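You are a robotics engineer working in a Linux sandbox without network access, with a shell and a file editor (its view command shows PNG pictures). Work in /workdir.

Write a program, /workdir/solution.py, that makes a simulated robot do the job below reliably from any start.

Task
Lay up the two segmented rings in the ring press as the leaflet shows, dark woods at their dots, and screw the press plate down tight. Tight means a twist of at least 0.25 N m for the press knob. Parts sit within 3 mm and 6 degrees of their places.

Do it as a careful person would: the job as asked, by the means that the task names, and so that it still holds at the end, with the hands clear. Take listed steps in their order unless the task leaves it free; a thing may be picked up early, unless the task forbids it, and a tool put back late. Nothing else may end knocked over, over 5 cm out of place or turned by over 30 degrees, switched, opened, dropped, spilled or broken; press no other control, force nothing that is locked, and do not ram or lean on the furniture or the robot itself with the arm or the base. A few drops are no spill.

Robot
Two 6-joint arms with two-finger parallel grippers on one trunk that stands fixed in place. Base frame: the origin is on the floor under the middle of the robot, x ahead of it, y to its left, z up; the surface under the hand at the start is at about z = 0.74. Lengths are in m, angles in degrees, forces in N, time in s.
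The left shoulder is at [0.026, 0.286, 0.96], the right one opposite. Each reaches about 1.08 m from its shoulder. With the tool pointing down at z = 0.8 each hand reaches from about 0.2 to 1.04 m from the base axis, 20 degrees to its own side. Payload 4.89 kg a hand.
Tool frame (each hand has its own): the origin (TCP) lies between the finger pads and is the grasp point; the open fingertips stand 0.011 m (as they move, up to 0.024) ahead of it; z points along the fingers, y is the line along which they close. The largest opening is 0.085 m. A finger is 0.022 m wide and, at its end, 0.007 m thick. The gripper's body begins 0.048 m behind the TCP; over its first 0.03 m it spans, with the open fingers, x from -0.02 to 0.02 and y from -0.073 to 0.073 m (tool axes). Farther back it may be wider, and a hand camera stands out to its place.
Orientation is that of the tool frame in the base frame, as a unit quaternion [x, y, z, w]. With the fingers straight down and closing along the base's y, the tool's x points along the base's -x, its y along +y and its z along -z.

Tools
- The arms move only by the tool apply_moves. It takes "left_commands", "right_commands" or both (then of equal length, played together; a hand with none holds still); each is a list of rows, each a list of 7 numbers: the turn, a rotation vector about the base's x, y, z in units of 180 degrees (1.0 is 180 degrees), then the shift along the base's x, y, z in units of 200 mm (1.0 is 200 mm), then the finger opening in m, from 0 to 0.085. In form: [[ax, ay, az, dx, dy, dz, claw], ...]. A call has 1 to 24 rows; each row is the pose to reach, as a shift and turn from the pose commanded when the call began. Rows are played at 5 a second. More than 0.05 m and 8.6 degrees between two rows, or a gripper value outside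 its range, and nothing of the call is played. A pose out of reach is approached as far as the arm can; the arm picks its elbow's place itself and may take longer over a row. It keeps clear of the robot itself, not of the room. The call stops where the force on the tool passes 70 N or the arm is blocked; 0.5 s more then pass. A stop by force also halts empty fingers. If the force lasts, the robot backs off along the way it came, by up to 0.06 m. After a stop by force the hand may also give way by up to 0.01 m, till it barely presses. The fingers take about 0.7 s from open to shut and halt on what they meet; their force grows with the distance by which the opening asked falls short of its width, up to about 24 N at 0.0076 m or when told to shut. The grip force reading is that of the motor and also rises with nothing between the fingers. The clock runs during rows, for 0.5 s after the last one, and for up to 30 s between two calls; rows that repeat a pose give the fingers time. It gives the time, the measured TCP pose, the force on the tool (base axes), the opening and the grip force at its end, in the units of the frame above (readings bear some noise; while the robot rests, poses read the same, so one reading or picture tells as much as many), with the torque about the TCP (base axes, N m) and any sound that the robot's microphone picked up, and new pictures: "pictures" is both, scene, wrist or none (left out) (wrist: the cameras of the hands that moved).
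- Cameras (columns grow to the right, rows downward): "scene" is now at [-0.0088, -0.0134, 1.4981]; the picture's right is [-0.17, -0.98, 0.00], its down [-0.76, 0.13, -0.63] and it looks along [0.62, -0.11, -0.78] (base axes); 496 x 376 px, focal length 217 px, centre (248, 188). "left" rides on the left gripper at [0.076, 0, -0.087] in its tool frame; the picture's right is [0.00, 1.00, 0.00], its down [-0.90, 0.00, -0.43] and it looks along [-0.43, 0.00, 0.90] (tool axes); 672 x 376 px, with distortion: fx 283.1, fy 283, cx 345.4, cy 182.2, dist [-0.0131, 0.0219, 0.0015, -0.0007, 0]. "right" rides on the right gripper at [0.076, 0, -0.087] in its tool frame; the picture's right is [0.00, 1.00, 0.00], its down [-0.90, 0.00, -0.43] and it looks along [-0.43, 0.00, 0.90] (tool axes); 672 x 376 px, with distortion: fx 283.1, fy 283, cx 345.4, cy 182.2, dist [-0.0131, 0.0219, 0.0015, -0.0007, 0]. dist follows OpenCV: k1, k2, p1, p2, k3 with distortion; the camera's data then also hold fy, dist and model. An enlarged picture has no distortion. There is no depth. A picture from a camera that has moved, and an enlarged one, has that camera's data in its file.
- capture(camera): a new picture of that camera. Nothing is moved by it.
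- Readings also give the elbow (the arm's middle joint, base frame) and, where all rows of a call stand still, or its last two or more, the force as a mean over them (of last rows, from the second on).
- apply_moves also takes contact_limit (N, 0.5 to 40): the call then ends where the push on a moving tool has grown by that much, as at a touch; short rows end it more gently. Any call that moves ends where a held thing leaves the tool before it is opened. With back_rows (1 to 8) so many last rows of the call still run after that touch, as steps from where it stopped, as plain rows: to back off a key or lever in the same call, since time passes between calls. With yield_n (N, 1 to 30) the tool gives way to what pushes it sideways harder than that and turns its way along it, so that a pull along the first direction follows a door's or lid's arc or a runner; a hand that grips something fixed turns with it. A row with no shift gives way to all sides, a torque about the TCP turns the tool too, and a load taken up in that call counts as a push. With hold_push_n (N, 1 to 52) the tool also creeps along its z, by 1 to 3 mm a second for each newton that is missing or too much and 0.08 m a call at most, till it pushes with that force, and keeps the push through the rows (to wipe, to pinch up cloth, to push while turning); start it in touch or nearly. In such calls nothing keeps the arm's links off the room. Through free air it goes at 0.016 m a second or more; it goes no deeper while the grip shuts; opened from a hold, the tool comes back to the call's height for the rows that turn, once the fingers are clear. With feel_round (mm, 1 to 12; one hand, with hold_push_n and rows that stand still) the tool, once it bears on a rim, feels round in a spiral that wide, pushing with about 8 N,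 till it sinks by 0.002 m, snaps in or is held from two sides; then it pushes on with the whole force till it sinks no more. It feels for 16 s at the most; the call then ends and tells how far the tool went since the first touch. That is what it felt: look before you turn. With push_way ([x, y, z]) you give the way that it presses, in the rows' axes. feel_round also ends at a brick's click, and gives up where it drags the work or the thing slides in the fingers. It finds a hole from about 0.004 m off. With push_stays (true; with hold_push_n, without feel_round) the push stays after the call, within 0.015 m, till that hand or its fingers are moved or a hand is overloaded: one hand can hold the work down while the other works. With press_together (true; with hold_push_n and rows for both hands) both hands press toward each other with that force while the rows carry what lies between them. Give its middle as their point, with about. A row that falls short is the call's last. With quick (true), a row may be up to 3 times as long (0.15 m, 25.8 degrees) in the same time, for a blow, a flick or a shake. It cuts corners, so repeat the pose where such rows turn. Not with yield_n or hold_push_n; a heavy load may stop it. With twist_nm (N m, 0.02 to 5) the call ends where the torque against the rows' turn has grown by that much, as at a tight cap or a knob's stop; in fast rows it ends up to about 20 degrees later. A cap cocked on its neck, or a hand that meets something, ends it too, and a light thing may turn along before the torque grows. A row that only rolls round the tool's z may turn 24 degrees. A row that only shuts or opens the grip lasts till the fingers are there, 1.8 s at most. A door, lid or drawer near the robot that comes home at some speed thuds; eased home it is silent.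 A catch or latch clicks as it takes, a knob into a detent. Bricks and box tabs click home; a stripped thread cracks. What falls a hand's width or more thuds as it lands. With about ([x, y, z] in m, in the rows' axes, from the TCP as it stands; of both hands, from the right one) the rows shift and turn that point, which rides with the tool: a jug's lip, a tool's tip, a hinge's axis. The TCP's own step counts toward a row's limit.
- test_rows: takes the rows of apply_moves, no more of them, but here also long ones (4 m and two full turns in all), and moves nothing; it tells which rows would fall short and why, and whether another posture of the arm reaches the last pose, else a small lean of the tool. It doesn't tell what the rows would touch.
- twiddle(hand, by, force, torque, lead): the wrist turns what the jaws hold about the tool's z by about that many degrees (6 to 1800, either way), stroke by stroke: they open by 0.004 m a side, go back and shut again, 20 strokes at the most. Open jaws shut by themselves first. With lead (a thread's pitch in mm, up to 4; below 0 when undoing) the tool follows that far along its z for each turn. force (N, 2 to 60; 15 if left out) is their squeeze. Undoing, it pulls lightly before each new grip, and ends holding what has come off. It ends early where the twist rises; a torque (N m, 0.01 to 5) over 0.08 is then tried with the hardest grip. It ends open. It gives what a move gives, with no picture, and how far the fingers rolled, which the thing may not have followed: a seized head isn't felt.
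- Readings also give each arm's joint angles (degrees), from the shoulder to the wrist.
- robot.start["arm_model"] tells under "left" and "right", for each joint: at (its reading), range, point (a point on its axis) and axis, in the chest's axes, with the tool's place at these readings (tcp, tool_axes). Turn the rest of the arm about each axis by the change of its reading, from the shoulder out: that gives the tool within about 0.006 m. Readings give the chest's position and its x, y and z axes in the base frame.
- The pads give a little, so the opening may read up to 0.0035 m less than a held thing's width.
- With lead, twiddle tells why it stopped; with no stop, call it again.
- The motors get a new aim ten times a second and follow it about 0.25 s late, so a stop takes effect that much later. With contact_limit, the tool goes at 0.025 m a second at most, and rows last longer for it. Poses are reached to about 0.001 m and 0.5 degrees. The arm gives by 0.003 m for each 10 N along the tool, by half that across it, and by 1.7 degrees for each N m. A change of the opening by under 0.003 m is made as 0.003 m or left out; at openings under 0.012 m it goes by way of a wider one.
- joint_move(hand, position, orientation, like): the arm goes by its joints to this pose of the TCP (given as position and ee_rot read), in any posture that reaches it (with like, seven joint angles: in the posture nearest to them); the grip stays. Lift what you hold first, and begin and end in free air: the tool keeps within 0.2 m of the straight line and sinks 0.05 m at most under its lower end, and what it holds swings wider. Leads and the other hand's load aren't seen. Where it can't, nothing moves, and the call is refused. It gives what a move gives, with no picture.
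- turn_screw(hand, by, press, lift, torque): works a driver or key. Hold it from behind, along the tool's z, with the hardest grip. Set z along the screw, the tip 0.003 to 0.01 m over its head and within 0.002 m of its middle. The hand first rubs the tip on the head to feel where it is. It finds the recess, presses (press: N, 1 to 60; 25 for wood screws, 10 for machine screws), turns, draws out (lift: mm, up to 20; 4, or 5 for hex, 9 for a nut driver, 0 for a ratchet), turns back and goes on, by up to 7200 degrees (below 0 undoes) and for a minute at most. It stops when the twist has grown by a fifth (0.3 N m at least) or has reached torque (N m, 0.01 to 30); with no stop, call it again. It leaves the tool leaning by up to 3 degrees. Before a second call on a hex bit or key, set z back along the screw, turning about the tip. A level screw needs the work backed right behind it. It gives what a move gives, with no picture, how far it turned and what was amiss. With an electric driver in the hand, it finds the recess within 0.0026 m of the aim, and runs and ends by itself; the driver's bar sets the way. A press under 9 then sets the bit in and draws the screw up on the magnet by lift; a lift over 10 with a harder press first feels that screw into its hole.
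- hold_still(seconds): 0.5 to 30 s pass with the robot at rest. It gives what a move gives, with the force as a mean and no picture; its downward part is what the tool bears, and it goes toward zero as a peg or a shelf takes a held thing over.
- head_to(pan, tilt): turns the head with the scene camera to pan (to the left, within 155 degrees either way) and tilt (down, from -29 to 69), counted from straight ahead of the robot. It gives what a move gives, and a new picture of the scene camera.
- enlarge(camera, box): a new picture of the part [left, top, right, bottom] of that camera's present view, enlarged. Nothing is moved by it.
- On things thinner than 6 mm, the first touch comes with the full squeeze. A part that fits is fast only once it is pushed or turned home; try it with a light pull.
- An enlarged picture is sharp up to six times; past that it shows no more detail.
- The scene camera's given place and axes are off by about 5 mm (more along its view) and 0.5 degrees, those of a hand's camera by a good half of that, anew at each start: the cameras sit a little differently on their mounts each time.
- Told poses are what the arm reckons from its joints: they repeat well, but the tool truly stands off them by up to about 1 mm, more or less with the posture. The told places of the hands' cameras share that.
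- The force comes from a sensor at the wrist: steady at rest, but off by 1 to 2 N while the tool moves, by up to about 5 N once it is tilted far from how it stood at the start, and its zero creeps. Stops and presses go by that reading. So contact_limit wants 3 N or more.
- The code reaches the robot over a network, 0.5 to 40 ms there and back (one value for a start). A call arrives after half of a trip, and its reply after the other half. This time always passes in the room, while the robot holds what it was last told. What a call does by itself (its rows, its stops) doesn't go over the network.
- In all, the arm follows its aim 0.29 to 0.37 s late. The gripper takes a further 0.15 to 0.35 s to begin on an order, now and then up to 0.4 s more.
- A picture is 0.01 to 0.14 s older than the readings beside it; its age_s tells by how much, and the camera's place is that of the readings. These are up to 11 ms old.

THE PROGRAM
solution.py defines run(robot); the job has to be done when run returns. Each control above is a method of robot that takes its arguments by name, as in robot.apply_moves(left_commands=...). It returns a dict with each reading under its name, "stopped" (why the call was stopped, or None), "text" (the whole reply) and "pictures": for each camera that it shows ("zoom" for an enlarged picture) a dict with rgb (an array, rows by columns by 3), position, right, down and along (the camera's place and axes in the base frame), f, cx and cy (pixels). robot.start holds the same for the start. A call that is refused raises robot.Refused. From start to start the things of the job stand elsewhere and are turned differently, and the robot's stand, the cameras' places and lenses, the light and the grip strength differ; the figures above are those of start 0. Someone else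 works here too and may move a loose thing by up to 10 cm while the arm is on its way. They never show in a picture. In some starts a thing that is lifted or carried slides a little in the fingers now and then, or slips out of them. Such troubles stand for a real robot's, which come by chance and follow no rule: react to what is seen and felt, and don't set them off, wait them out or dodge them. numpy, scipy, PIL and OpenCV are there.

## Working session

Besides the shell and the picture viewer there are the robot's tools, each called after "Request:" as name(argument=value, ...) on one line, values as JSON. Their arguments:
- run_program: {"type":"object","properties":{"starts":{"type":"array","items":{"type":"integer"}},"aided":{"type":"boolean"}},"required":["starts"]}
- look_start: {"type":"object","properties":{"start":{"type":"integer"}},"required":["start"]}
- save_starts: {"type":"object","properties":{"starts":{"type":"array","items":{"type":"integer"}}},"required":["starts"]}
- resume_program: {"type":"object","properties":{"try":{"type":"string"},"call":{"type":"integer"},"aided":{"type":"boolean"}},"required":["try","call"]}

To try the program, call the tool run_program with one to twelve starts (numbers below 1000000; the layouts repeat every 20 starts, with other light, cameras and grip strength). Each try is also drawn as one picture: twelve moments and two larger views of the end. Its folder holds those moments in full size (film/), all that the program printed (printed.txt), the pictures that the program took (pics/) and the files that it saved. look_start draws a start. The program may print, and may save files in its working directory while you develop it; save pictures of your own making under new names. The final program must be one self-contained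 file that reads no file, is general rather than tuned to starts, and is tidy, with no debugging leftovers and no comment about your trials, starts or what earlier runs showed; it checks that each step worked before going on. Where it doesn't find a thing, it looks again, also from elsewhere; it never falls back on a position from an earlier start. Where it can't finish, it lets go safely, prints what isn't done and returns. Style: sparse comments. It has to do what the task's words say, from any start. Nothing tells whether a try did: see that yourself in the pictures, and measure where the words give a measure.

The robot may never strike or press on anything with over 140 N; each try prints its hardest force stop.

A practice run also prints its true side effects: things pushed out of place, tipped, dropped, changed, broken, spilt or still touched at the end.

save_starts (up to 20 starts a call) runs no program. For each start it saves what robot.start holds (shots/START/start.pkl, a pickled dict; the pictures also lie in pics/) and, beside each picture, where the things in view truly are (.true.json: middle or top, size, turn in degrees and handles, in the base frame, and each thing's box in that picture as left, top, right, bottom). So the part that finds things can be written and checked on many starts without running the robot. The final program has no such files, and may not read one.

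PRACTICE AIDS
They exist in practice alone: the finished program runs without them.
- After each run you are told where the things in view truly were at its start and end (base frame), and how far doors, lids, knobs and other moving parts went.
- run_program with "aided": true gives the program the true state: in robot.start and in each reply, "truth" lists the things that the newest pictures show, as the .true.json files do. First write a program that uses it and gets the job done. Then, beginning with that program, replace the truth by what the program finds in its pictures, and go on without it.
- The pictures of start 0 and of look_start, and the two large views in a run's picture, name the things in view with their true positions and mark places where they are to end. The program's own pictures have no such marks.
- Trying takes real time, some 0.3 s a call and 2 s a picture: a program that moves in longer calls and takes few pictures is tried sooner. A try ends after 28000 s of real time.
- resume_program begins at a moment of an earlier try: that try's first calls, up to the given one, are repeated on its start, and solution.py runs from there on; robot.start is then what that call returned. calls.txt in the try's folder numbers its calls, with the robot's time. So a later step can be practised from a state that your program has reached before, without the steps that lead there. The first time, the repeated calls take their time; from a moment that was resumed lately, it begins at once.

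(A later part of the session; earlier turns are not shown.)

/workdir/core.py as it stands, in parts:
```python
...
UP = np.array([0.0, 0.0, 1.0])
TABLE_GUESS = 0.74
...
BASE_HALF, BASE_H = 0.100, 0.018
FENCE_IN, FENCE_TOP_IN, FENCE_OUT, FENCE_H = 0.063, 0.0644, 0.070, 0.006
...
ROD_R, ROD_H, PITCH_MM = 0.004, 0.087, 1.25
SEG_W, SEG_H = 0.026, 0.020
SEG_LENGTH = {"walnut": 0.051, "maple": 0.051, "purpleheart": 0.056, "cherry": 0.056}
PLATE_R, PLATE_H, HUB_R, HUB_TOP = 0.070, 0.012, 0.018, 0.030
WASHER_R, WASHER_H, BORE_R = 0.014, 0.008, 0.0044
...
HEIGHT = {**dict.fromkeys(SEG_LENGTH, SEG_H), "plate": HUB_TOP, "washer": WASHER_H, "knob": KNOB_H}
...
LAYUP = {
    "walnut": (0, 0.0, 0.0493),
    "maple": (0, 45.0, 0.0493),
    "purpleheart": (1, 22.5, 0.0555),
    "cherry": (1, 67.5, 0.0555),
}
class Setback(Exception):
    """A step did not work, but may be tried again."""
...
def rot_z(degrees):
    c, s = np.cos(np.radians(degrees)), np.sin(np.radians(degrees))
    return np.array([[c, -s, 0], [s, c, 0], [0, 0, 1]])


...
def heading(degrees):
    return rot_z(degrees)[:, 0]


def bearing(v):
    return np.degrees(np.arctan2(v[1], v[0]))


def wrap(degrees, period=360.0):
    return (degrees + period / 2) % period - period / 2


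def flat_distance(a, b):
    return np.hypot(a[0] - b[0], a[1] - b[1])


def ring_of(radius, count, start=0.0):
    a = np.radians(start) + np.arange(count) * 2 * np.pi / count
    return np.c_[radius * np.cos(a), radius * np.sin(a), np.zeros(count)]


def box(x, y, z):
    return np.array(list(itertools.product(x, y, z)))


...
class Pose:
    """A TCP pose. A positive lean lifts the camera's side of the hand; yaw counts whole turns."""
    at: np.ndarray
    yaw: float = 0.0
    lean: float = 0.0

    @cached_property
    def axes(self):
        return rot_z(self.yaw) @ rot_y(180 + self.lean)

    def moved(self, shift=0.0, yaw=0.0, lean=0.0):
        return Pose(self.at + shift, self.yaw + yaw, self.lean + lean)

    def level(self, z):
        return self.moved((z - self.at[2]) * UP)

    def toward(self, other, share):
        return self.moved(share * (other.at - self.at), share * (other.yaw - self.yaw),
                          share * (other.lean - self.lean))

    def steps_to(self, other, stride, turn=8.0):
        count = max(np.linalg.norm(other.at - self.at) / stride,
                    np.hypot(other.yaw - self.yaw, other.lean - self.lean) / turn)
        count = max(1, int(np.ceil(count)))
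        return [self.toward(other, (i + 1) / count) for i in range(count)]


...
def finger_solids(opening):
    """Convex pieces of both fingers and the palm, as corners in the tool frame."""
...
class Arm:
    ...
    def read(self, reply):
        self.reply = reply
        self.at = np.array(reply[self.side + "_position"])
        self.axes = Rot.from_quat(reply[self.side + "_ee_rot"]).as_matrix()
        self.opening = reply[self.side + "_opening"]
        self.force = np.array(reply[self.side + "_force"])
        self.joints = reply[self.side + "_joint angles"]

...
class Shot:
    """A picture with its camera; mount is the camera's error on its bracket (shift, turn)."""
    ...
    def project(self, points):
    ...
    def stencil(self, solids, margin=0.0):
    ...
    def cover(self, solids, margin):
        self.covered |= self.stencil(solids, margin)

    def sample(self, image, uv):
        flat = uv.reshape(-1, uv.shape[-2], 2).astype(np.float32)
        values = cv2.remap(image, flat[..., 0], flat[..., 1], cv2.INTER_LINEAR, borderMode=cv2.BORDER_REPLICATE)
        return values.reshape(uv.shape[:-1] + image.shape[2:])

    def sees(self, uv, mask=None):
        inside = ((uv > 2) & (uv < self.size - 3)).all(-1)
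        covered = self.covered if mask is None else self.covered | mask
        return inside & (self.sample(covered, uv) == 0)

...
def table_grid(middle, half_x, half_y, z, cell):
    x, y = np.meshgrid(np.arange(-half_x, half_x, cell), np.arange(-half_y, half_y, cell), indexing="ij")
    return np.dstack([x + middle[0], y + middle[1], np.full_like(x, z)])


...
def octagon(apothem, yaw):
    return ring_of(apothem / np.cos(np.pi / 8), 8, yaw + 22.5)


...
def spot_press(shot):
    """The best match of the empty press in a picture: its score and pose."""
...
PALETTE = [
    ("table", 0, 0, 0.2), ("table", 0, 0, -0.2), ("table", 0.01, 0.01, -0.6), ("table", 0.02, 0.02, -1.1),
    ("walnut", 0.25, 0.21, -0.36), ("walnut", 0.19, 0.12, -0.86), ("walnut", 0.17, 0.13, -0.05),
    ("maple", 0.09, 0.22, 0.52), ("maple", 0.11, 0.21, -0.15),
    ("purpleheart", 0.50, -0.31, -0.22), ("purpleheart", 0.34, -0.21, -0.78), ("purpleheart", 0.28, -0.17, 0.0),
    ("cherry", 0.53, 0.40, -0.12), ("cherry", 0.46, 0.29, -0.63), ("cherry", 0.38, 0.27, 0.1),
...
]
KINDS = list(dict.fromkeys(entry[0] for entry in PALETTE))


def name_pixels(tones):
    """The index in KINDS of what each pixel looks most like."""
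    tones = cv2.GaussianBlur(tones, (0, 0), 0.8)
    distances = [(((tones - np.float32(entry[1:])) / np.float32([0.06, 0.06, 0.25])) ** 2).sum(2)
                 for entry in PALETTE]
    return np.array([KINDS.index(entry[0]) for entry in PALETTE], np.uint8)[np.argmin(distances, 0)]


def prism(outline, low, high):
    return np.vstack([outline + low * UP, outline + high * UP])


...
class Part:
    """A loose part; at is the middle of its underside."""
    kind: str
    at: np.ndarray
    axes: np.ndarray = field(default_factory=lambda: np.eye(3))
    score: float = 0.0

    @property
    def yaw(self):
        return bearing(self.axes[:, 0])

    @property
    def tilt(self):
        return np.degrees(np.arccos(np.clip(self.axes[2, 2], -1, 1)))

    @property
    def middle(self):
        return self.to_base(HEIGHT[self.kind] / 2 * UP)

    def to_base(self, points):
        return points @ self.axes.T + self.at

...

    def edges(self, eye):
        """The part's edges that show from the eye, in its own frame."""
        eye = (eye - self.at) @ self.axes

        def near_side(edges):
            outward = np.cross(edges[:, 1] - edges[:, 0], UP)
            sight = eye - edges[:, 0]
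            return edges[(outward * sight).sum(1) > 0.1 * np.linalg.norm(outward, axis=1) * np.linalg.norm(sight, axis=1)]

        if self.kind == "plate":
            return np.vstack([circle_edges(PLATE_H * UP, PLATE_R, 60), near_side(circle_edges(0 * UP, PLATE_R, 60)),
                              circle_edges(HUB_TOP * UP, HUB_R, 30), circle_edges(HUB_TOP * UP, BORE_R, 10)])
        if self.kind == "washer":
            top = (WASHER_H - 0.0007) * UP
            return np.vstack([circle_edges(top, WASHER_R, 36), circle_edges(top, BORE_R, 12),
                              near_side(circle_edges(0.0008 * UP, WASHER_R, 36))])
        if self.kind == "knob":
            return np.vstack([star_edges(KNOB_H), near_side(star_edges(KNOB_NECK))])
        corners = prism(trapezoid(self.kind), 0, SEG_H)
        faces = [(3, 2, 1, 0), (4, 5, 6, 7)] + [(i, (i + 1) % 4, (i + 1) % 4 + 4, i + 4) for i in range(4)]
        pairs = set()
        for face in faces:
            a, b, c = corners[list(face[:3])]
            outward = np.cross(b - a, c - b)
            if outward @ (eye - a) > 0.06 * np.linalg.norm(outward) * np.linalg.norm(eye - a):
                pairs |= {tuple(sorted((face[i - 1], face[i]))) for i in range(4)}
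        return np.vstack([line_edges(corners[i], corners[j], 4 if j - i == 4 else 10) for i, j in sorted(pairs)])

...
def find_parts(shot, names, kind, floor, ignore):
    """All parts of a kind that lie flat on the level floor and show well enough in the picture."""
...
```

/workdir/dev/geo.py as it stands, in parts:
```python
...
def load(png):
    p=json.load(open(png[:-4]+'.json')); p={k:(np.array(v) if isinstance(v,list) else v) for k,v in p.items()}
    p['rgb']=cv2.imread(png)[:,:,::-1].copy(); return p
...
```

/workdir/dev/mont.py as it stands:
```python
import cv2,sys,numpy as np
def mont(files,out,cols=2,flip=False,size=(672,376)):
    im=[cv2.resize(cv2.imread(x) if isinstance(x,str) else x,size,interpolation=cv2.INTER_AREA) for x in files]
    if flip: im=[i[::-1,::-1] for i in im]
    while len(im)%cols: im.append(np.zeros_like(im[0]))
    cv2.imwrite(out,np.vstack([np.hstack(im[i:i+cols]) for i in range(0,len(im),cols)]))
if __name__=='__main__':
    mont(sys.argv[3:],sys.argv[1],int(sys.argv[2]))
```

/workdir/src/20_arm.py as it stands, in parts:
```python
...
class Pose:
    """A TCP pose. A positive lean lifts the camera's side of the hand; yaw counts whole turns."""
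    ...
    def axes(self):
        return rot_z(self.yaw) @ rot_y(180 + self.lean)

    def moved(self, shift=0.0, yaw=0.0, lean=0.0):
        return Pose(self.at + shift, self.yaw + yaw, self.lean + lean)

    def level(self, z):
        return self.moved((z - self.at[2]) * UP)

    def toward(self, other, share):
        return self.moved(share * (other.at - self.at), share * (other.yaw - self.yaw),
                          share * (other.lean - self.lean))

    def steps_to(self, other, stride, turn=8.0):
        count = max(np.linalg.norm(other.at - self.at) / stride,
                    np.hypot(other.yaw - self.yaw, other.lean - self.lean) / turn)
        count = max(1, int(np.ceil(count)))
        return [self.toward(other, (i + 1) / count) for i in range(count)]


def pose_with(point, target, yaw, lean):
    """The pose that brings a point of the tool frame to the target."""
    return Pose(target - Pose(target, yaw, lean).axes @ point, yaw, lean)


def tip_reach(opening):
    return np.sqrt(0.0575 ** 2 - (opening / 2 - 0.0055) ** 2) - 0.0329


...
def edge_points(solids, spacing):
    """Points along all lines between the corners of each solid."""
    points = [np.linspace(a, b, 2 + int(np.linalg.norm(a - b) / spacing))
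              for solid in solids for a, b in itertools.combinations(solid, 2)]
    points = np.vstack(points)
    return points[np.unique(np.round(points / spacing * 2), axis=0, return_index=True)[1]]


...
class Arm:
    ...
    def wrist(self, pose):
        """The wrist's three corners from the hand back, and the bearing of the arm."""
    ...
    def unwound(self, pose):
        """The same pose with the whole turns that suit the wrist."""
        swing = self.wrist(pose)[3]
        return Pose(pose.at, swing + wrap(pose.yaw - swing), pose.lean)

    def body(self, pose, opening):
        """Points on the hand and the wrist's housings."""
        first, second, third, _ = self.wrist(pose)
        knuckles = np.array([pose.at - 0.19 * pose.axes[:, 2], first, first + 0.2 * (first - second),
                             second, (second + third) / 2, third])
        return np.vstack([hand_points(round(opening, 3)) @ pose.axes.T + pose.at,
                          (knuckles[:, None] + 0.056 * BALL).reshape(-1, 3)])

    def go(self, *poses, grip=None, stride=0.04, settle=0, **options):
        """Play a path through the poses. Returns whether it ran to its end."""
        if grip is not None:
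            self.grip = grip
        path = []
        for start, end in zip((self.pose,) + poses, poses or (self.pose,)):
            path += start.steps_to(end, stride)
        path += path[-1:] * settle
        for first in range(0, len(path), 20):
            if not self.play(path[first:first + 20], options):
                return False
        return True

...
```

View /workdir/pics/m.png

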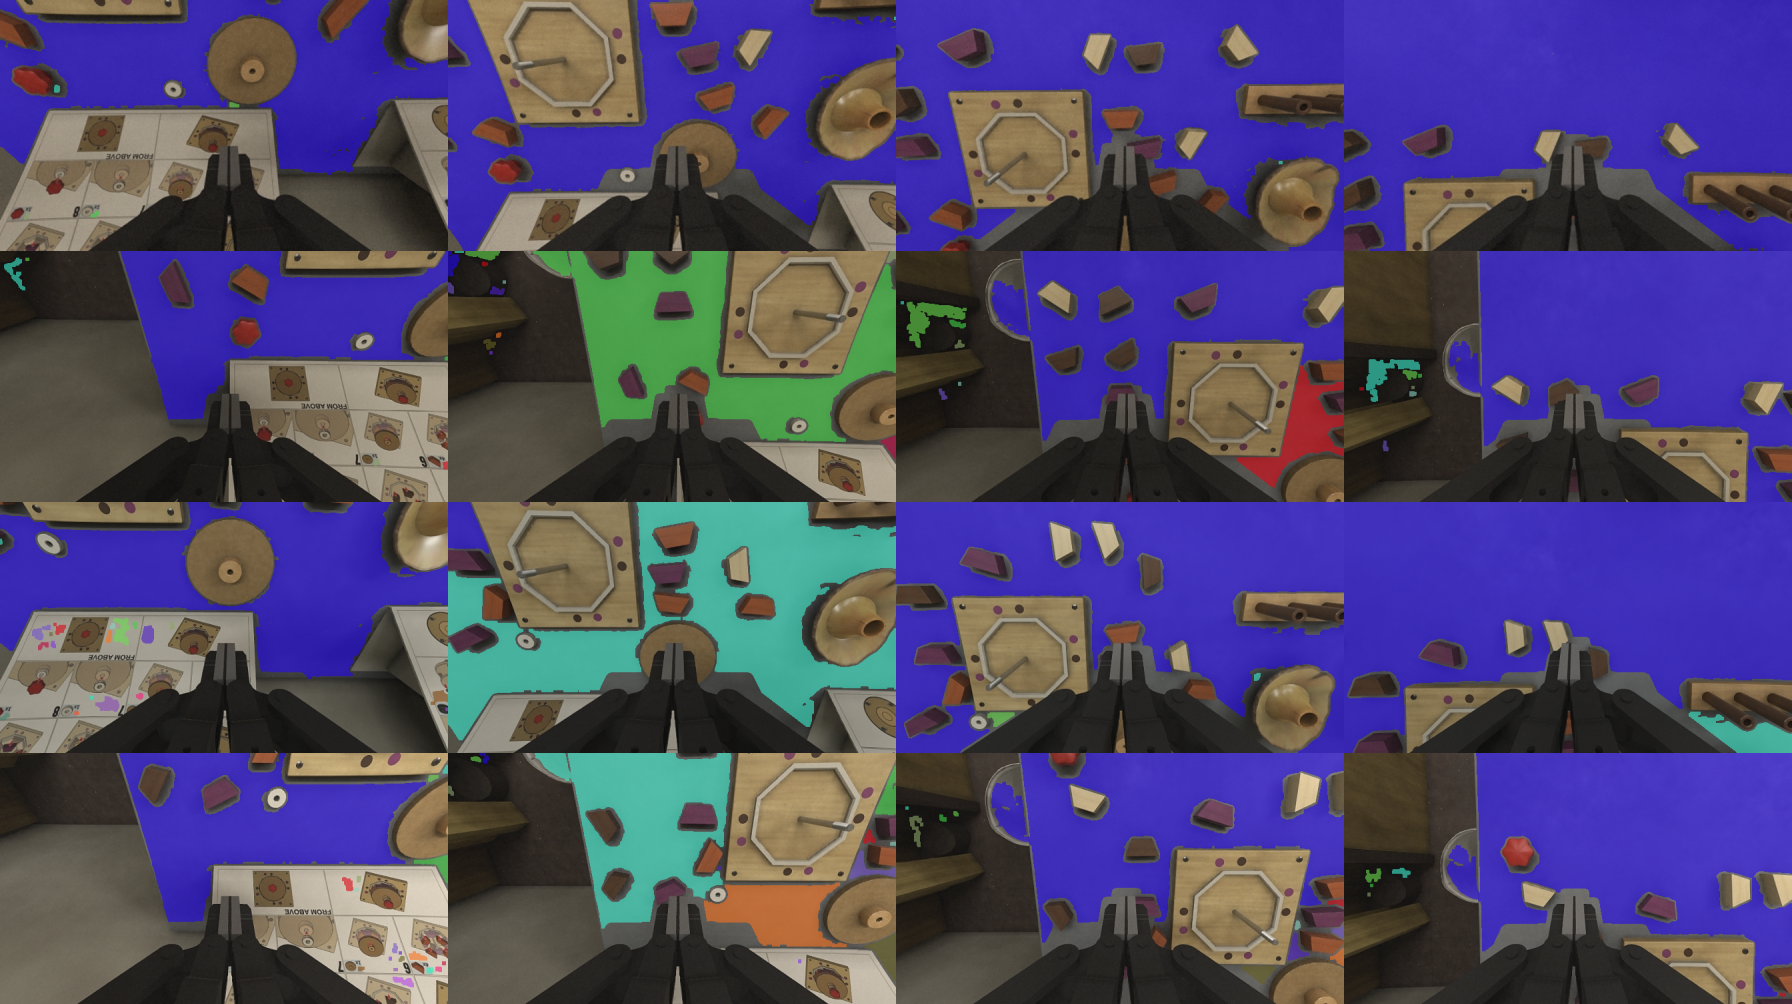

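```bash
cd /workdir; cat > src/50_bench.py <<'EOF'


# ---------------------------------------------------------------- the bench

ROOMY = 0.010
WORK_RADIUS = 0.52


class Solid:
    """A convex obstacle and the berth that it is to be given."""

    def __init__(self, corners, berth):
        self.corners = corners
        self.planes = np.unique(ConvexHull(corners).equations.round(6), axis=0) - [0, 0, 0, berth]
        self.low, self.high = corners.min(0) - ROOMY - berth, corners.max(0) + ROOMY + berth

    def gap(self, points):
        near = points[((points > self.low) & (points < self.high)).all(1)]
        return (near @ self.planes[:, :3].T + self.planes[:, 3]).max(1).min(initial=ROOMY)


def bare_pixels(shot, tones):
    """The wide, even, grey stretches of a picture."""
    tones = cv2.GaussianBlur(tones, (0, 0), 1.5)
    slope = np.hypot(*np.gradient(tones[..., 2]))
    even = (np.hypot(tones[..., 0], tones[..., 1]) < 0.07) & (slope < 0.025) & (shot.covered == 0)
    even = cv2.morphologyEx(even.astype(np.uint8), cv2.MORPH_OPEN, np.ones((5, 5), np.uint8))
    _, regions, stats, _ = cv2.connectedComponentsWithStats(even, connectivity=4)
    return even * (stats[:, cv2.CC_STAT_AREA] > 0.045 * even.size)[regions]


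class Bench:
    """What is known of the press, the parts and everything else on the table."""
    CELL = 0.005

    def __init__(self, press):
        self.press, self.centre, self.table = press, press[:3], press[2] - BASE_H
        square = box((-BASE_HALF, BASE_HALF), (-BASE_HALF, BASE_HALF), (-BASE_H, 0))
        inner, outer = octagon(FENCE_IN, press[3]), octagon(FENCE_OUT, press[3])
        self.base = Solid(square @ rot_z(press[3]).T + self.centre, 0.001)
        self.rod = Solid(prism(ring_of(ROD_R, 8), 0, ROD_H) + self.centre, 0.003)
        self.fence = [Solid(prism(np.vstack([inner[[i - 1, i]], outer[[i - 1, i]]]), 0, FENCE_H) + self.centre, 0.0)
                      for i in range(8)]
        self.places = [Part(wood, self.centre + radius * heading(angle) + ring * SEG_H * UP, rot_z(angle))
                       for wood, (ring, first, radius) in LAYUP.items()
                       for angle in press[3] + first + np.arange(0, 360, 90)]
        for kind, height in (("plate", 0), ("washer", HUB_TOP), ("knob", HUB_TOP + WASHER_H)):
            self.places.append(Part(kind, self.centre + (2 * SEG_H + height) * UP))
        self.laid = {}
        self.loose = []
        self.grid = table_grid(self.centre, 0.55, 0.70, self.table, self.CELL)
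        self.bare, self.strange, self.pale = (np.zeros(self.grid.shape[:2], bool) for _ in range(3))
        self.clutter = np.zeros(self.grid.shape[:2], np.float32)
        self.on_table = np.ones(self.grid.shape[:2], bool)

    def open_places(self):
        """The empty places of the first step that is not finished."""
        empty = [place for place in self.places if place not in self.laid]
        return [place for place in empty if place.kind == empty[0].kind]

    def parts(self):
        return self.loose + list(self.laid.values())

    def cells(self, points):
        index = np.round((points[..., :2] - self.grid[0, 0, :2]) / self.CELL).astype(int)
        return tuple(np.moveaxis(np.clip(index, 0, np.subtract(self.bare.shape, 1)), -1, 0))

    def room(self, points, but=None):
        """The least gap between the points and anything on the table, ROOMY at most."""
        heights = self.clutter[self.cells(points)]
        gap = (points[:, 2] - self.table - heights)[heights > 0].min(initial=ROOMY)
        solids = [self.base, self.rod] + self.fence
        solids += [solid for part in self.parts() if part is not but for solid in part.obstacles]
        points = points[points[:, 2] < self.rod.high[2]]
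        if len(points):
            low, high = points.min(0), points.max(0)
            lows, highs = np.array([(solid.low, solid.high) for solid in solids]).swapaxes(0, 1)
            for i in np.flatnonzero(((lows < high) & (highs > low)).all(1)):
                gap = min(gap, solids[i].gap(points))
        return gap

    def tones(self, shot):
        return shot.tones(self.grid[40:-40:3, 60:-60:3])

    def outline(self, shot, parts, margin):
        """The pixels that the press and these parts take up."""
        solids = [self.base.corners, self.rod.corners] + [solid for part in parts for solid in part.solids()]
        return shot.stencil(solids, margin)

    def observe(self, shot):
        """Bring the list of loose parts up to date. Returns those that this picture shows well."""
        names = name_pixels(self.tones(shot))
        press = self.outline(shot, self.laid.values(), 0.002)
        kinds = dict.fromkeys(place.kind for place in self.places if place not in self.laid)
        found = [part for kind in kinds for part in find_parts(shot, names, kind, self.table, press)
                 if self.could_lie(part)]
        clear = [part for part in found if part.score > SURE]
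        for old in list(self.loose):
            uv = shot.project(old.to_base(ring_of(0.009, 12) + HEIGHT[old.kind] * UP))
            vanished = shot.sees(uv, press).all() and (shot.sample(names, np.round(uv)) == 0).mean() > 0.8
            if vanished or any(flat_distance(old.at, part.at) < 0.022 for part in clear):
                self.loose.remove(old)
        self.loose += clear
        self.loose += [part for part in found if all(flat_distance(old.at, part.at) > 0.03 for old in self.loose)]
        return clear

    def could_lie(self, part):
        cell = self.cells(part.at)
        return flat_distance(part.at, self.centre) < WORK_RADIUS and self.on_table[cell] and not self.clutter[cell]

    def chart(self, shots):
        """Map what else stands on the table: pale boards that lean back, and upright things."""
        for shot in shots:
            tones, uv = self.tones(shot), shot.project(self.grid)
            known = self.outline(shot, [part for part in self.parts() if part.score > SURE], 0.008)
            self.bare |= shot.sees(uv) & (shot.sample(bare_pixels(shot, tones), uv) > 0)
            seen, tone = shot.sees(uv, known), shot.sample(tones, uv)
            self.strange |= seen & (np.linalg.norm(tone * [1, 1, 0.2], axis=2) > 0.07)
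            self.pale |= seen & (np.linalg.norm(tone[..., :2], axis=2) < 0.16)
        self.on_table = np.maximum.accumulate(self.bare, 0)
        footprints = np.zeros(self.bare.shape, np.uint8)
        for corners in [self.base.corners] + [solid for part in self.loose if part.score > SURE for solid in part.solids()]:
            cv2.fillConvexPoly(footprints, cv2.convexHull(np.int32(self.cells(corners)[::-1]).T.copy()), 1)
        other = self.strange & ~self.bare & self.on_table & (cv2.dilate(footprints, np.ones((5, 5))) == 0)
        other = cv2.morphologyEx(other.astype(np.uint8), cv2.MORPH_OPEN, np.ones((5, 5), np.uint8))
        _, blobs, stats, _ = cv2.connectedComponentsWithStats(other)
        other = other * (stats[:, cv2.CC_STAT_AREA] * self.CELL ** 2 > 0.004)[blobs] > 0
        board = cv2.blur(np.float32(other & self.pale), (13, 13)) > 0.5 * cv2.blur(np.float32(other), (13, 13))
        heights = np.zeros_like(self.clutter)
        for i in range(1, len(heights)):
            before = heights[i - 1]
            rising = np.where(board[i], np.minimum(before + 2.1 * self.CELL, 0.29), np.maximum(before, 0.12))
            heights[i] = np.where(other[i], rising, before * ~self.bare[i] * (before > 0.125))
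        self.clutter = cv2.dilate(heights, np.ones((3, 3)))
        self.loose = [part for part in self.loose if self.could_lie(part)]

    def free_spots(self, near):
        """Spots in front of the press with room all round, the nearest first."""
        edge_distance = cv2.distanceTransform(np.uint8(self.on_table & (self.clutter == 0)), cv2.DIST_L2, 3) * self.CELL
        spots = self.grid[::4, ::4][edge_distance[::4, ::4] > 0.10]
        offset = spots - self.centre
        spots = spots[(np.abs(offset[:, :2]).max(1) > BASE_HALF + 0.08) & (offset[:, 0] < 0) & (spots[:, 0] > 0.40)]
        for part in self.loose:
            spots = spots[np.linalg.norm((spots - part.at)[:, :2], axis=1) > (0.14 if part.kind == "plate" else 0.085)]
        return sorted(spots, key=lambda spot: flat_distance(spot, near) + 2 * abs(spot[1]))
EOF
python - <<'EOF'
p='/workdir/src/40_parts.py'; s=open(p).read()
s=s.replace('''    def edges(self, eye):
        """The part's edges''','''    @cached_property
    def obstacles(self):
        return [Solid(corners, 0.0) for corners in self.solids()]

    def edges(self, eye):
        """The part's edges''')
s=s.replace('''KINDS = list(dict.fromkeys(entry[0] for entry in PALETTE))
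''','''KINDS = list(dict.fromkeys(entry[0] for entry in PALETTE))
SURE = 0.67
''')
open(p,'w').write(s)
EOF
cat src/*.py > core.py
cat > dev/t_chart.py <<'EOF'
import sys; sys.path.insert(0,'/workdir'); sys.path.insert(0,'/workdir/dev')
import core as S, pickle, numpy as np, cv2, time
from mont import mont
np.set_printoptions(precision=3,suppress=True,linewidth=170)
def draw(b,k=3):
    im=np.zeros(b.bare.shape+(3,),np.uint8); im[b.on_table]=50; im[b.bare]=110
    c=b.clutter>0; im[c]=cv2.applyColorMap(np.uint8(b.clutter/0.29*255),cv2.COLORMAP_JET)[c]
    im=cv2.resize(im,None,fx=k,fy=k,interpolation=cv2.INTER_NEAREST)
    col=dict(walnut=(30,60,110),maple=(170,230,250),purpleheart=(160,40,160),cherry=(40,100,220),plate=(60,170,200),washer=(255,255,255),knob=(0,0,255))
    def poly(s,c,fill=True):
        h=cv2.convexHull(np.int32(((s[:,:2]-b.grid[0,0,:2])/b.CELL+0.5)[:,::-1]*k))
        cv2.fillConvexPoly(im,h,c) if fill else cv2.polylines(im,[h],True,c)
    poly(b.base.corners,(100,200,100))
    for p in b.parts():
        for s in p.solids(): poly(s,col[p.kind],p.score>S.SURE)
    return im[::-1,::-1]
if __name__=='__main__':
  out=[]
  for run in ('009_start8','009_start4'):
    rec=pickle.load(open(f'runs/{run}/rec.pkl','rb'))
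    cal={r[0]:r for r in rec if len(r)==3}
    if run.endswith('4'): cal={k:(k,S.spot_press(S.Shot(rec[0][1]))[1],np.zeros(6)) for k in cal}
    b=S.Bench(cal['left'][1]); shots=[]; t=time.time()
    for r in rec:
        if len(r)==3 or r[4]>0.01: continue
        sh=S.Shot(r[1],cal[r[0]][2]); sh.cover([r[2]+s@r[3].T for s in S.finger_solids(r[4])],0.002); shots.append(sh)
        b.observe(sh)
    print(time.time()-t); b.chart(shots); print(time.time()-t)
    print([(p.kind[:3],round(p.score,2)) for p in sorted(b.loose,key=lambda p:p.kind)])
    out.append(draw(b))
  cv2.imwrite('pics/m.png',np.hstack(out))
EOF
python dev/t_chart.py
```

```text
4.651695966720581
4.852392673492432
[('che', np.float64(0.82)), ('che', np.float64(0.91)), ('che', np.float64(0.92)), ('che', np.float64(0.86)), ('kno', np.float64(0.93)), ('map', np.float64(0.92)), ('map', np.float64(0.86)), ('map', np.float64(0.9)), ('map', np.float64(0.94)), ('pla', np.float64(0.8)), ('pur', np.float64(0.97)), ('pur', np.float64(0.92)), ('pur', np.float64(0.96)), ('pur', np.float64(0.87)), ('wal', np.float64(0.84)), ('wal', np.float64(0.84)), ('wal', np.float64(0.9)), ('wal', np.float64(0.89)), ('was', np.float64(0.75))]
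4.891657114028931
5.098410129547119
[('che', np.float64(0.89)), ('che', np.float64(0.79)), ('che', np.float64(0.88)), ('che', np.float64(0.87)), ('kno', np.float64(0.89)), ('map', np.float64(0.84)), ('map', np.float64(0.85)), ('map', np.float64(0.95)), ('map', np.float64(0.94)), ('pla', np.float64(0.75)), ('pur', np.float64(0.91)), ('pur', np.float64(0.88)), ('pur', np.float64(0.86)), ('pur', np.float64(0.93)), ('wal', np.float64(0.93)), ('wal', np.float64(0.92)), ('wal', np.float64(0.84)), ('wal', np.float64(0.95)), ('was', np.float64(0.74))]
```

View /workdir/pics/m.png

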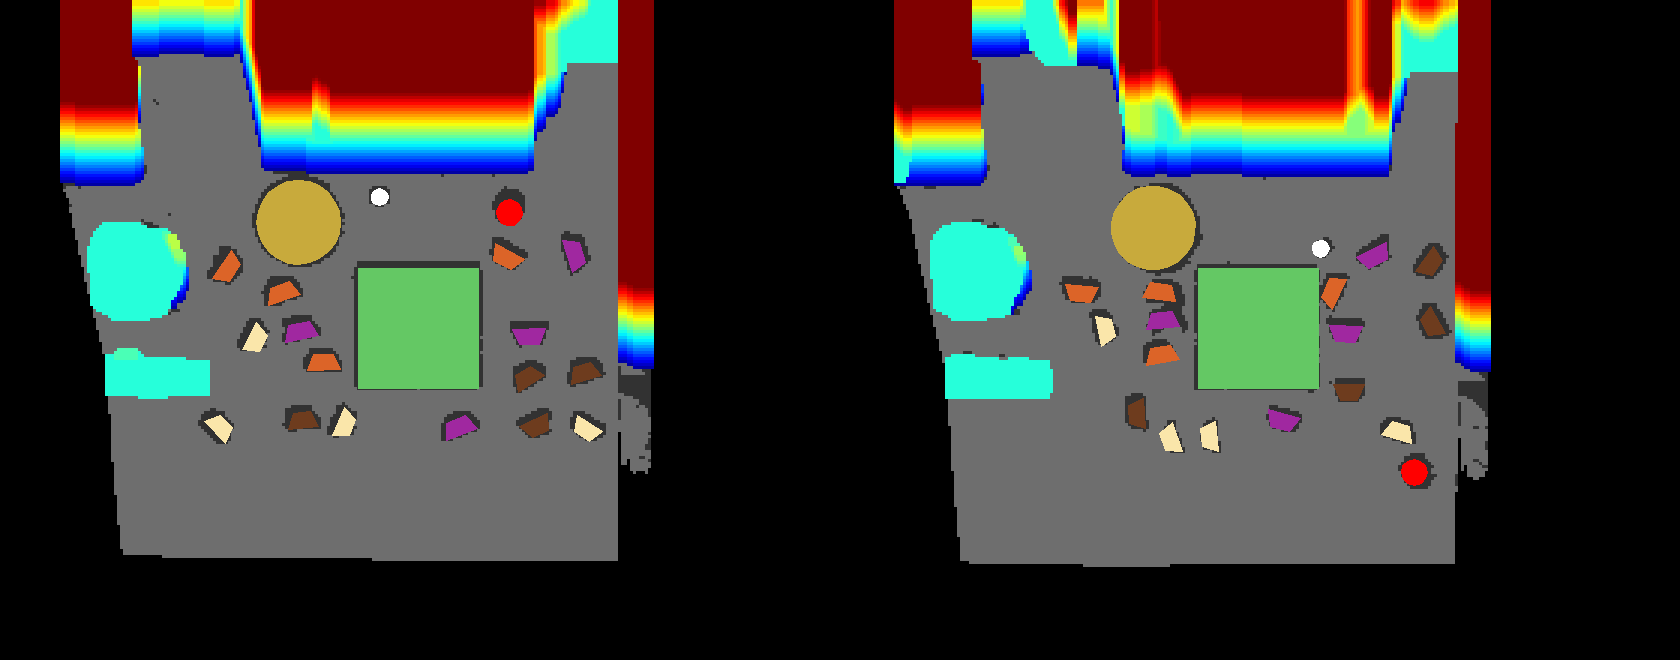

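```bash
cd /workdir; python - <<'EOF'
p='/workdir/src/50_bench.py'; s=open(p).read()
s=s.replace("self.pale |= seen & (np.linalg.norm(tone[..., :2], axis=2) < 0.16)","self.pale |= seen & (np.linalg.norm(tone[..., :2], axis=2) < 0.2) & (tone[..., 2] > 0)")
s=s.replace("self.on_table = np.maximum.accumulate(self.bare, 0)","self.on_table = np.maximum.accumulate(self.bare, 0) & (self.bare.sum(0) * self.CELL > 0.15)")
s=s.replace("(13, 13)) > 0.5 * cv2.blur(np.float32(other), (13, 13))","(19, 19)) > 0.35 * cv2.blur(np.float32(other), (19, 19))")
open(p,'w').write(s)
EOF
cat > src/60_plan.py <<'EOF'


# ---------------------------------------------------------------- planning

LOOK_RISE = 0.032
OVER_FENCE = FENCE_H + 0.0015
SLIDE_IN = 0.0035


@dataclass
class Grasp:
    """A way to hold a part: width is what lies between the pads, and a higher cost is a poorer way."""
    pose: Pose
    width: float
    cost: float


@dataclass
class Plan:
    arm: Arm
    part: Part
    grasp: Grasp
    opening: float
    target: Part
    cost: float


def grasps(part):
    def grasp(width, turn, lean, low, cost, ahead=0.0, offset=(0, 0, 0)):
        yaw = part.yaw + turn
        tips = part.to_base(np.array(offset)) + ahead * heading(yaw)
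        tips[2] = part.at[2] + low + 0.011 * np.sin(np.radians(abs(lean)))
        return Grasp(pose_with(tip_reach(width) * UP, tips, yaw, lean), width, cost)

    if part.kind == "plate":
        return [grasp(2 * HUB_R, turn, 0, PLATE_H + 0.003, 0) for turn in range(0, 360, 30)]
    if part.kind == "washer":
        return [grasp(2 * WASHER_R, turn, 0, 0.0018, 0) for turn in range(0, 360, 30)]
    if part.kind == "knob":
        return [grasp(0.041, turn, 0, 0.007, 0) for turn in range(0, 360, 60)]
    across = [grasp(SEG_W, turn, lean, 0.0085, cost + extra, ahead)
              for turn in (90, -90)
              for lean, cost in ((30, 0), (38, 1.5), (22, 1.5), (0, 4))
              for ahead, extra in ((-0.0025, 0), (-0.007, 1.5), (0.004, 1.5))]
    by_the_ends = [grasp(SEG_LENGTH[part.kind], turn, 0, 0.005, 8, offset=(0.008, 0, 0)) for turn in (0, 180)]
    return across + by_the_ends


def carried(pose, part, target):
    """Where a hand that holds the part at this pose has to go to set it level on the target."""
    normal = rot_z(-pose.yaw) @ part.axes[:, 2]
    tilt = np.degrees(np.arctan2(normal[0], normal[2]))
    return pose_with((part.at - pose.at) @ pose.axes, target.at,
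                     pose.yaw + wrap(target.yaw - part.yaw), pose.lean - tilt)


def way_in(place):
    """Shifts from the seat on the way into it. A light segment is wedged in from outside."""
    outward = place.axes[:, 0] * SLIDE_IN * (place.kind in ("maple", "cherry"))
    if place.kind in LAYUP:
        low = (OVER_FENCE if place.kind == "maple" else 0.003) * UP
        return [outward + LOOK_RISE * UP, outward + low, low]
    return [(ROD_H + 0.008 - place.at[2] + TABLE_GUESS + BASE_H) * UP]


class Planner:
    def __init__(self, bench, arms):
        self.bench, self.arms = bench, arms

    def ease(self, arm, poses, opening, part):
        """The cost of these poses for their want of reach and room; infinite if they cannot be taken."""
        slack = min(arm.slack(pose) for pose in poses)
        if slack < 0:
            return np.inf
        room = min(self.bench.room(arm.body(pose, opening), but=part) for pose in poses)
        return np.inf if room < 0.0003 else 2 * max(0, 1 - slack / 0.04) + 3 * max(0, 1 - room / 0.004)

    def taking(self, arm, part, grasp):
        """The cost of a grasp and the opening to come down with."""
        pose = arm.unwound(grasp.pose)
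        poses = [pose, pose.moved(0.012 * UP), pose.moved(LOOK_RISE * UP)]
        best = (np.inf, None)
        for spare, cost in ((0.014, 0), (0.010, 0.7), (0.006, 2)):
            if cost < best[0]:
                cost += self.ease(arm, poses, grasp.width + spare, part)
                best = min(best, (cost, grasp.width + spare), key=lambda pair: pair[0])
        return best[0] + grasp.cost, best[1]

    def setting(self, arm, part, grasp, target):
        seat = arm.unwound(carried(grasp.pose, part, target))
        poses = [seat, seat.moved(LOOK_RISE * UP)]
        return self.ease(arm, poses, grasp.width + 0.006, part) + 0.2 * abs(seat.yaw - arm.wrist(seat)[3]) / 90

    def options(self, part, targets, busy):
        """For each target, the best plan that takes the part there, or None."""
        best = [None] * len(targets)
        for grasp, arm in itertools.product(sorted(grasps(part), key=lambda grasp: grasp.cost), self.arms):
            if all(plan and plan.cost < grasp.cost + 1.5 for plan in best):
                break
            cost, opening = self.taking(arm, part, grasp)
            cost += (arm is not busy) * 0.8 + 6 * max(0, -arm.sign * part.at[1])
            for i, target in enumerate(targets):
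                if cost < (best[i].cost if best[i] else np.inf):
                    if part.kind not in LAYUP:
                        target = self.facing(arm, part, grasp, target)
                    total = cost + self.setting(arm, part, grasp, target)
                    if total < (best[i].cost if best[i] else np.inf):
                        taken = Grasp(arm.unwound(grasp.pose), grasp.width, grasp.cost)
                        best[i] = Plan(arm, part, taken, opening, target, total)
        return best

    @staticmethod
    def facing(arm, part, grasp, target):
        """A round part's target, turned so that the wrist is at the middle of its range."""
        yaw = arm.wrist(Pose(target.at))[3]
        return Part(part.kind, target.at, rot_z(part.yaw + yaw - grasp.pose.yaw))

    def direct(self, parts, places, busy):
        """The best plan that fills one of the places and leaves good plans for the others."""
        plans = [self.options(part, places, busy) for part in parts]
        costs = np.array([[plan.cost if plan else 100.0 for plan in row] for row in plans])
        chosen = [plans[i][j] for i, j in zip(*linear_sum_assignment(costs)) if plans[i][j]]
        return min(chosen, key=lambda plan: plan.cost, default=None)

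    def relay(self, parts, busy):
        """A plan that moves one of the parts, or else a neighbour in its way, to a free spot."""
        neighbours = [other for other in self.bench.loose if other not in parts
                      and any(flat_distance(other.at, part.at) < 0.075 for part in parts)]
        for part in parts + neighbours:
            for spot in self.bench.free_spots(part.at)[:40:10]:
                targets = [Part(part.kind, spot, rot_z(yaw)) for yaw in (45, 135, 225, 315)]
                plans = [plan for plan in self.options(part, targets, busy) if plan]
                if plans:
                    return min(plans, key=lambda plan: plan.cost)
        return None

    def route(self, arm, goal, opening, held=None):
        """Poses that lead to the goal clear of everything, low and round the press where that can be."""
        start, centre = arm.pose, self.bench.centre
        load = np.empty((0, 3)) if held is None else edge_points(held.solids(), 0.01)

        def room(pose):
            return self.bench.room(np.vstack([arm.body(pose, opening), pose.at + load @ pose.axes.T]))

        needed = min(0.006, room(start), room(goal)) - 0.001
        slack = min(0.0, arm.slack(start), arm.slack(goal)) - 0.001
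        for ways in sorted(self.ways(start, goal, held is not None), key=lambda pair: pair[0]):
            path = [pose for a, b in zip([start] + ways[1], ways[1]) for pose in a.steps_to(b, 0.015)]
            if all(arm.slack(pose) > slack for pose in path) and all(room(pose) > needed for pose in path):
                return ways[1]
        raise Setback("no clear way")

    def ways(self, start, goal, laden):
        centre, last = self.bench.centre, bearing(goal.at - self.bench.centre)
        detours = [[]] + [[centre + 0.17 * heading(last + sense * 45 * k) for k in range(count, -1, -1)]
                          for count in range(5) for sense in (1, -1)[:1 + bool(count)]]
        detours.append([np.array([0.5, (start.at[1] + goal.at[1]) / 2, 0])])
        lowest = min(start.at[2], goal.at[2])
        levels = [lowest] + [z for z in self.bench.table + np.array([0.10, 0.15, 0.20, 0.33]) if z > lowest]
        for z, detour, upright in itertools.product(levels, detours, (False, True)):
            ends = [pose.level(max(z, pose.at[2])) for pose in (start, goal)]
            points = np.array([ends[0].at] + [np.append(point[:2], z) for point in detour] + [ends[1].at])
            lengths = np.cumsum(np.linalg.norm(np.diff(points, axis=0, prepend=points[:1]), axis=1))
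            middle = [Pose(point, *np.multiply(start.toward(goal, share).angles, (1, not upright)))
                      for point, share in zip(points, lengths / max(lengths[-1], 1e-9))]
            samples = np.vstack([np.linspace(a, b, 1 + int(np.linalg.norm(a - b) / 0.01))
                                 for a, b in zip(points, points[1:])])
            over_press = 0.01 * (np.linalg.norm((samples - centre)[:, :2], axis=1) < 0.12).sum()
            cost = lengths[-1] + 0.5 * upright + (z - lowest) * (10 if laden else 1) + 4 * over_press * laden
            yield cost, [ends[0]] + middle + [ends[1], goal]
EOF
python - <<'EOF'
p='/workdir/src/20_arm.py'; s=open(p).read()
s=s.replace('''    def moved(self, shift''','''    @property
    def angles(self):
        return self.yaw, self.lean

    def moved(self, shift''')
s=s.replace('''        count = max(1, int(np.ceil(count)))
        return''','''        count = int(np.ceil(count - 1e-6))
        return''')
s=s.replace('''        for start, end in zip((self.pose,) + poses, poses or (self.pose,)):
            path += start.steps_to(end, stride)
        path += path[-1:] * settle
''','''        for start, end in zip((self.pose,) + poses, poses):
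            path += start.steps_to(end, stride)
        path = path or [self.pose]
        path += path[-1:] * settle
''')
open(p,'w').write(s)
EOF
cat src/*.py > core.py; python dev/t_chart.py >/dev/null
cat > dev/t_plan.py <<'EOF'
import sys; sys.path.insert(0,'/workdir'); sys.path.insert(0,'/workdir/dev')
import core as S, pickle, numpy as np, json, time, glob
np.set_printoptions(precision=3,suppress=True,linewidth=170)
for s in map(int,sys.argv[1:]):
    d=pickle.load(open(f'shots/{s}/start.pkl','rb'))
    class R: start=d
    arms=[S.Arm(R,c) for c in ('left','right')]
    C=np.load('dev/pressxy.npy')[s]; C[2]=0.758
    b=S.Bench(np.append(C,0)); T={}
    for f in glob.glob(f'shots/{s}/pics/*.true.json'):
        for t in json.load(open(f))['things']: T[tuple(np.round(t['centre'],3))]=t
    b.loose=[S.Part(t['name'].split()[0],np.array(t['centre'])-[0,0,.01],S.rot_z(t['yaw']),1) for t in T.values()]
    b.loose.append(S.Part('plate',C+[.17,.2,-.018],score=1))
    g=b.grid-C; b.clutter=np.float32(np.clip((g[...,0]-0.255)*2.1,0,.29)*(abs(g[...,1])<0.235)+0.12*((g[...,1]>0.34)&(abs(g[...,0]+.085)<.035)|(np.hypot(g[...,0]-.085,g[...,1]-.46)<.09)))
    b.on_table=b.grid[...,1]>C[1]-0.33
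    P=S.Planner(b,arms); busy=None; out=[]; t0=time.time()
    for a in arms: a.pose=a.home
    for it in range(24):
        pl=b.open_places()
        if pl[0].kind=='washer': break
        parts=[p for p in b.loose if p.kind==pl[0].kind]
        if not parts: out.append('MISSING'); break
        plan=P.direct(parts,pl,busy); tag=''
        if not plan: plan=P.relay(parts,busy); tag='R'
        if not plan: out.append('STUCK'); break
        a=plan.arm
        try:
            if busy and busy is not a: P.route(busy,busy.home,0.04); busy.pose=busy.home
            busy=a; g=plan.grasp.pose
            P.route(a,g.moved(S.LOOK_RISE*S.UP),plan.opening)
            seat=a.unwound(S.carried(g,plan.part,plan.target)); hov=seat.moved(S.way_in(plan.target)[0] if not tag else S.LOOK_RISE*S.UP)
            a.pose=g.level(hov.at[2]); b.loose.remove(plan.part)
            held=S.Part(plan.part.kind,(plan.part.at-g.at)@g.axes,g.axes.T@plan.part.axes)
            w=P.route(a,hov,plan.grasp.width,held)
            if max(p.at[2] for p in w)>hov.at[2]+.001: tag+='^'
            if any(p.lean!=g.lean and p.lean==0 for p in w): tag+='|'
            a.pose=seat.moved(0.05*S.UP)
        except S.Setback as e: out.append('NOWAY'); break
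        if 'R' in tag: b.loose.append(plan.target)
        else: b.laid[[p for p in pl if S.flat_distance(p.at,plan.target.at)<1e-6][0]]=plan.target
        out.append(f'{plan.part.kind[0]}{a.side[0].upper()}{plan.cost:.0f}{tag}')
    print(s,len(T),' '.join(out),round(time.time()-t0))
EOF
(python dev/t_plan.py 0 1 2 3 4 5 6 7 8 9 > /tmp/a.txt 2>&1 &  python dev/t_plan.py 10 11 12 13 14 15 16 17 18 19 > /tmp/b.txt 2>&1; wait); cat /tmp/a.txt /tmp/b.txt
```

```text
0 16 wR3 wR2 wR3 wL3 mL3^ mL3 mR4^| mR3 pR2 pR2 pR2 pR2 cR2 cR2 cL3 cL2^| pL0 3
1 16 wL3 wL3 wR3 wR3 mR3^ mR4 mL4^| mL3 pL2 pR2| pR2 pL3 cL2 cL2| cL2| cL3 pL0 3
2 16 wL3 wL3 wR3 wR3 mR3 mR3^ mL4 mL3^| pL2 pL2^ pL2 pR3^ cR2 cL3 cL2 cL2 pL0 3
3 16 wR3 wR3 wR3 wL5 mL3 mL3 mL4^ mR4 pR2 pR2^ pL3 pL3 cL2 cL3^ cR3 NOWAY 4
4 16 wL3 wL3 wR3 wR3 mR3 mL4 mL3 mL4^ pL2 pL2 pR2 pL5 cL2 cL2^| cR4 cR8R cR2 pL2 6
5 16 wR3 wR2 wR2 wL3^| mL3 mL3^| mR4 mL5R mL4 pL2 pR3 pR2 pR2 cR2 cR2 cL3 cL2| pL0 3
6 16 wR3 wR2 wR3 wL3 mL3 mL3^| mL3 mR4^| pR2 pR2| pR2| pL3 cL2 cL2 cL2 cR3 pL1 3
7 16 wL3 wL2 wL3 wL3 mL3 mL3 mL3^| mR4^ pR2 pR2 pL3^ pL2 cL2 cL2 cL2 cL4 pL0 4
8 16 wL3 wR3 wR3 wR3 mR3 mL4 mL3^ mL3 pL2 pL2 pL3 pR4 cR2 cL3 cR4 cL8 pL1 4
9 16 wR3 wR2^ wR3 wR3 mR3^| mR3 mR3 mL4 pL2^ pR2 pR2 pR8 cR2 cR2 cR2 cR6 pL2 4
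10 16 wL3 wL2^| wR3 wR2^| mR3 mL4 mL3 mL3^| pL2 pL3 pR3 pR2| cR2 cL3 cL2 cL2| pL0 3
11 16 wR3 wR2 wL3^| wR5^| mR3 mR4 mL4 STUCK 3
12 16 wL3 wL3 wL3^| wR3 mR3^ mR4 mL4 mL3^| pL2 pL2 pL3 pR3 cR2 cL3 cL2 cL2 pL0 4
13 16 wL3 wL2^| wL3 wL3 mL3^ mL3 mL3^| mR4 pR2 pR2 pR2| pL3 cL2 cL2 cL2 cL3 pL0 4
14 16 wR3 wR2^| wR3 wL3 mL3 mL3^| mL4 mR4 pR2 pR2 pR2 pR2 cR2 cL3 cL2 cL4 pL0 3
15 16 wR3 wR2^ wR3 wL3 mL3 mL3^ mR4^ mL1R mR4 pR2 pR2 pL3 pR4 cR2 cR2 cR3| cL3 pL0 4
16 16 wR3 wR3 wR3 wL3 mL3 mL3^ mR4 mL10R mL3 pL2 pR2 pR2 pL3 cL2 cL2^| cR3 cL4 pL0 4
17 16 wR3 wR2^| wR3 wL3 mL3 mL3^| mR4 STUCK 2
18 16 wR3 wR2^| wR3 wL3 mL3 mL3^| mL4 mR4 pR2 pR2 pR2 pR3 cR2 cR3 cR3 cL3^ pL0 3
19 16 wR3 wR2^| wR3 wL3 mL3^ mL3 mR4 mR3 pR2 pR2 pR2 pR2 cR2 cR2 cR3| cL7 pL0 3
```

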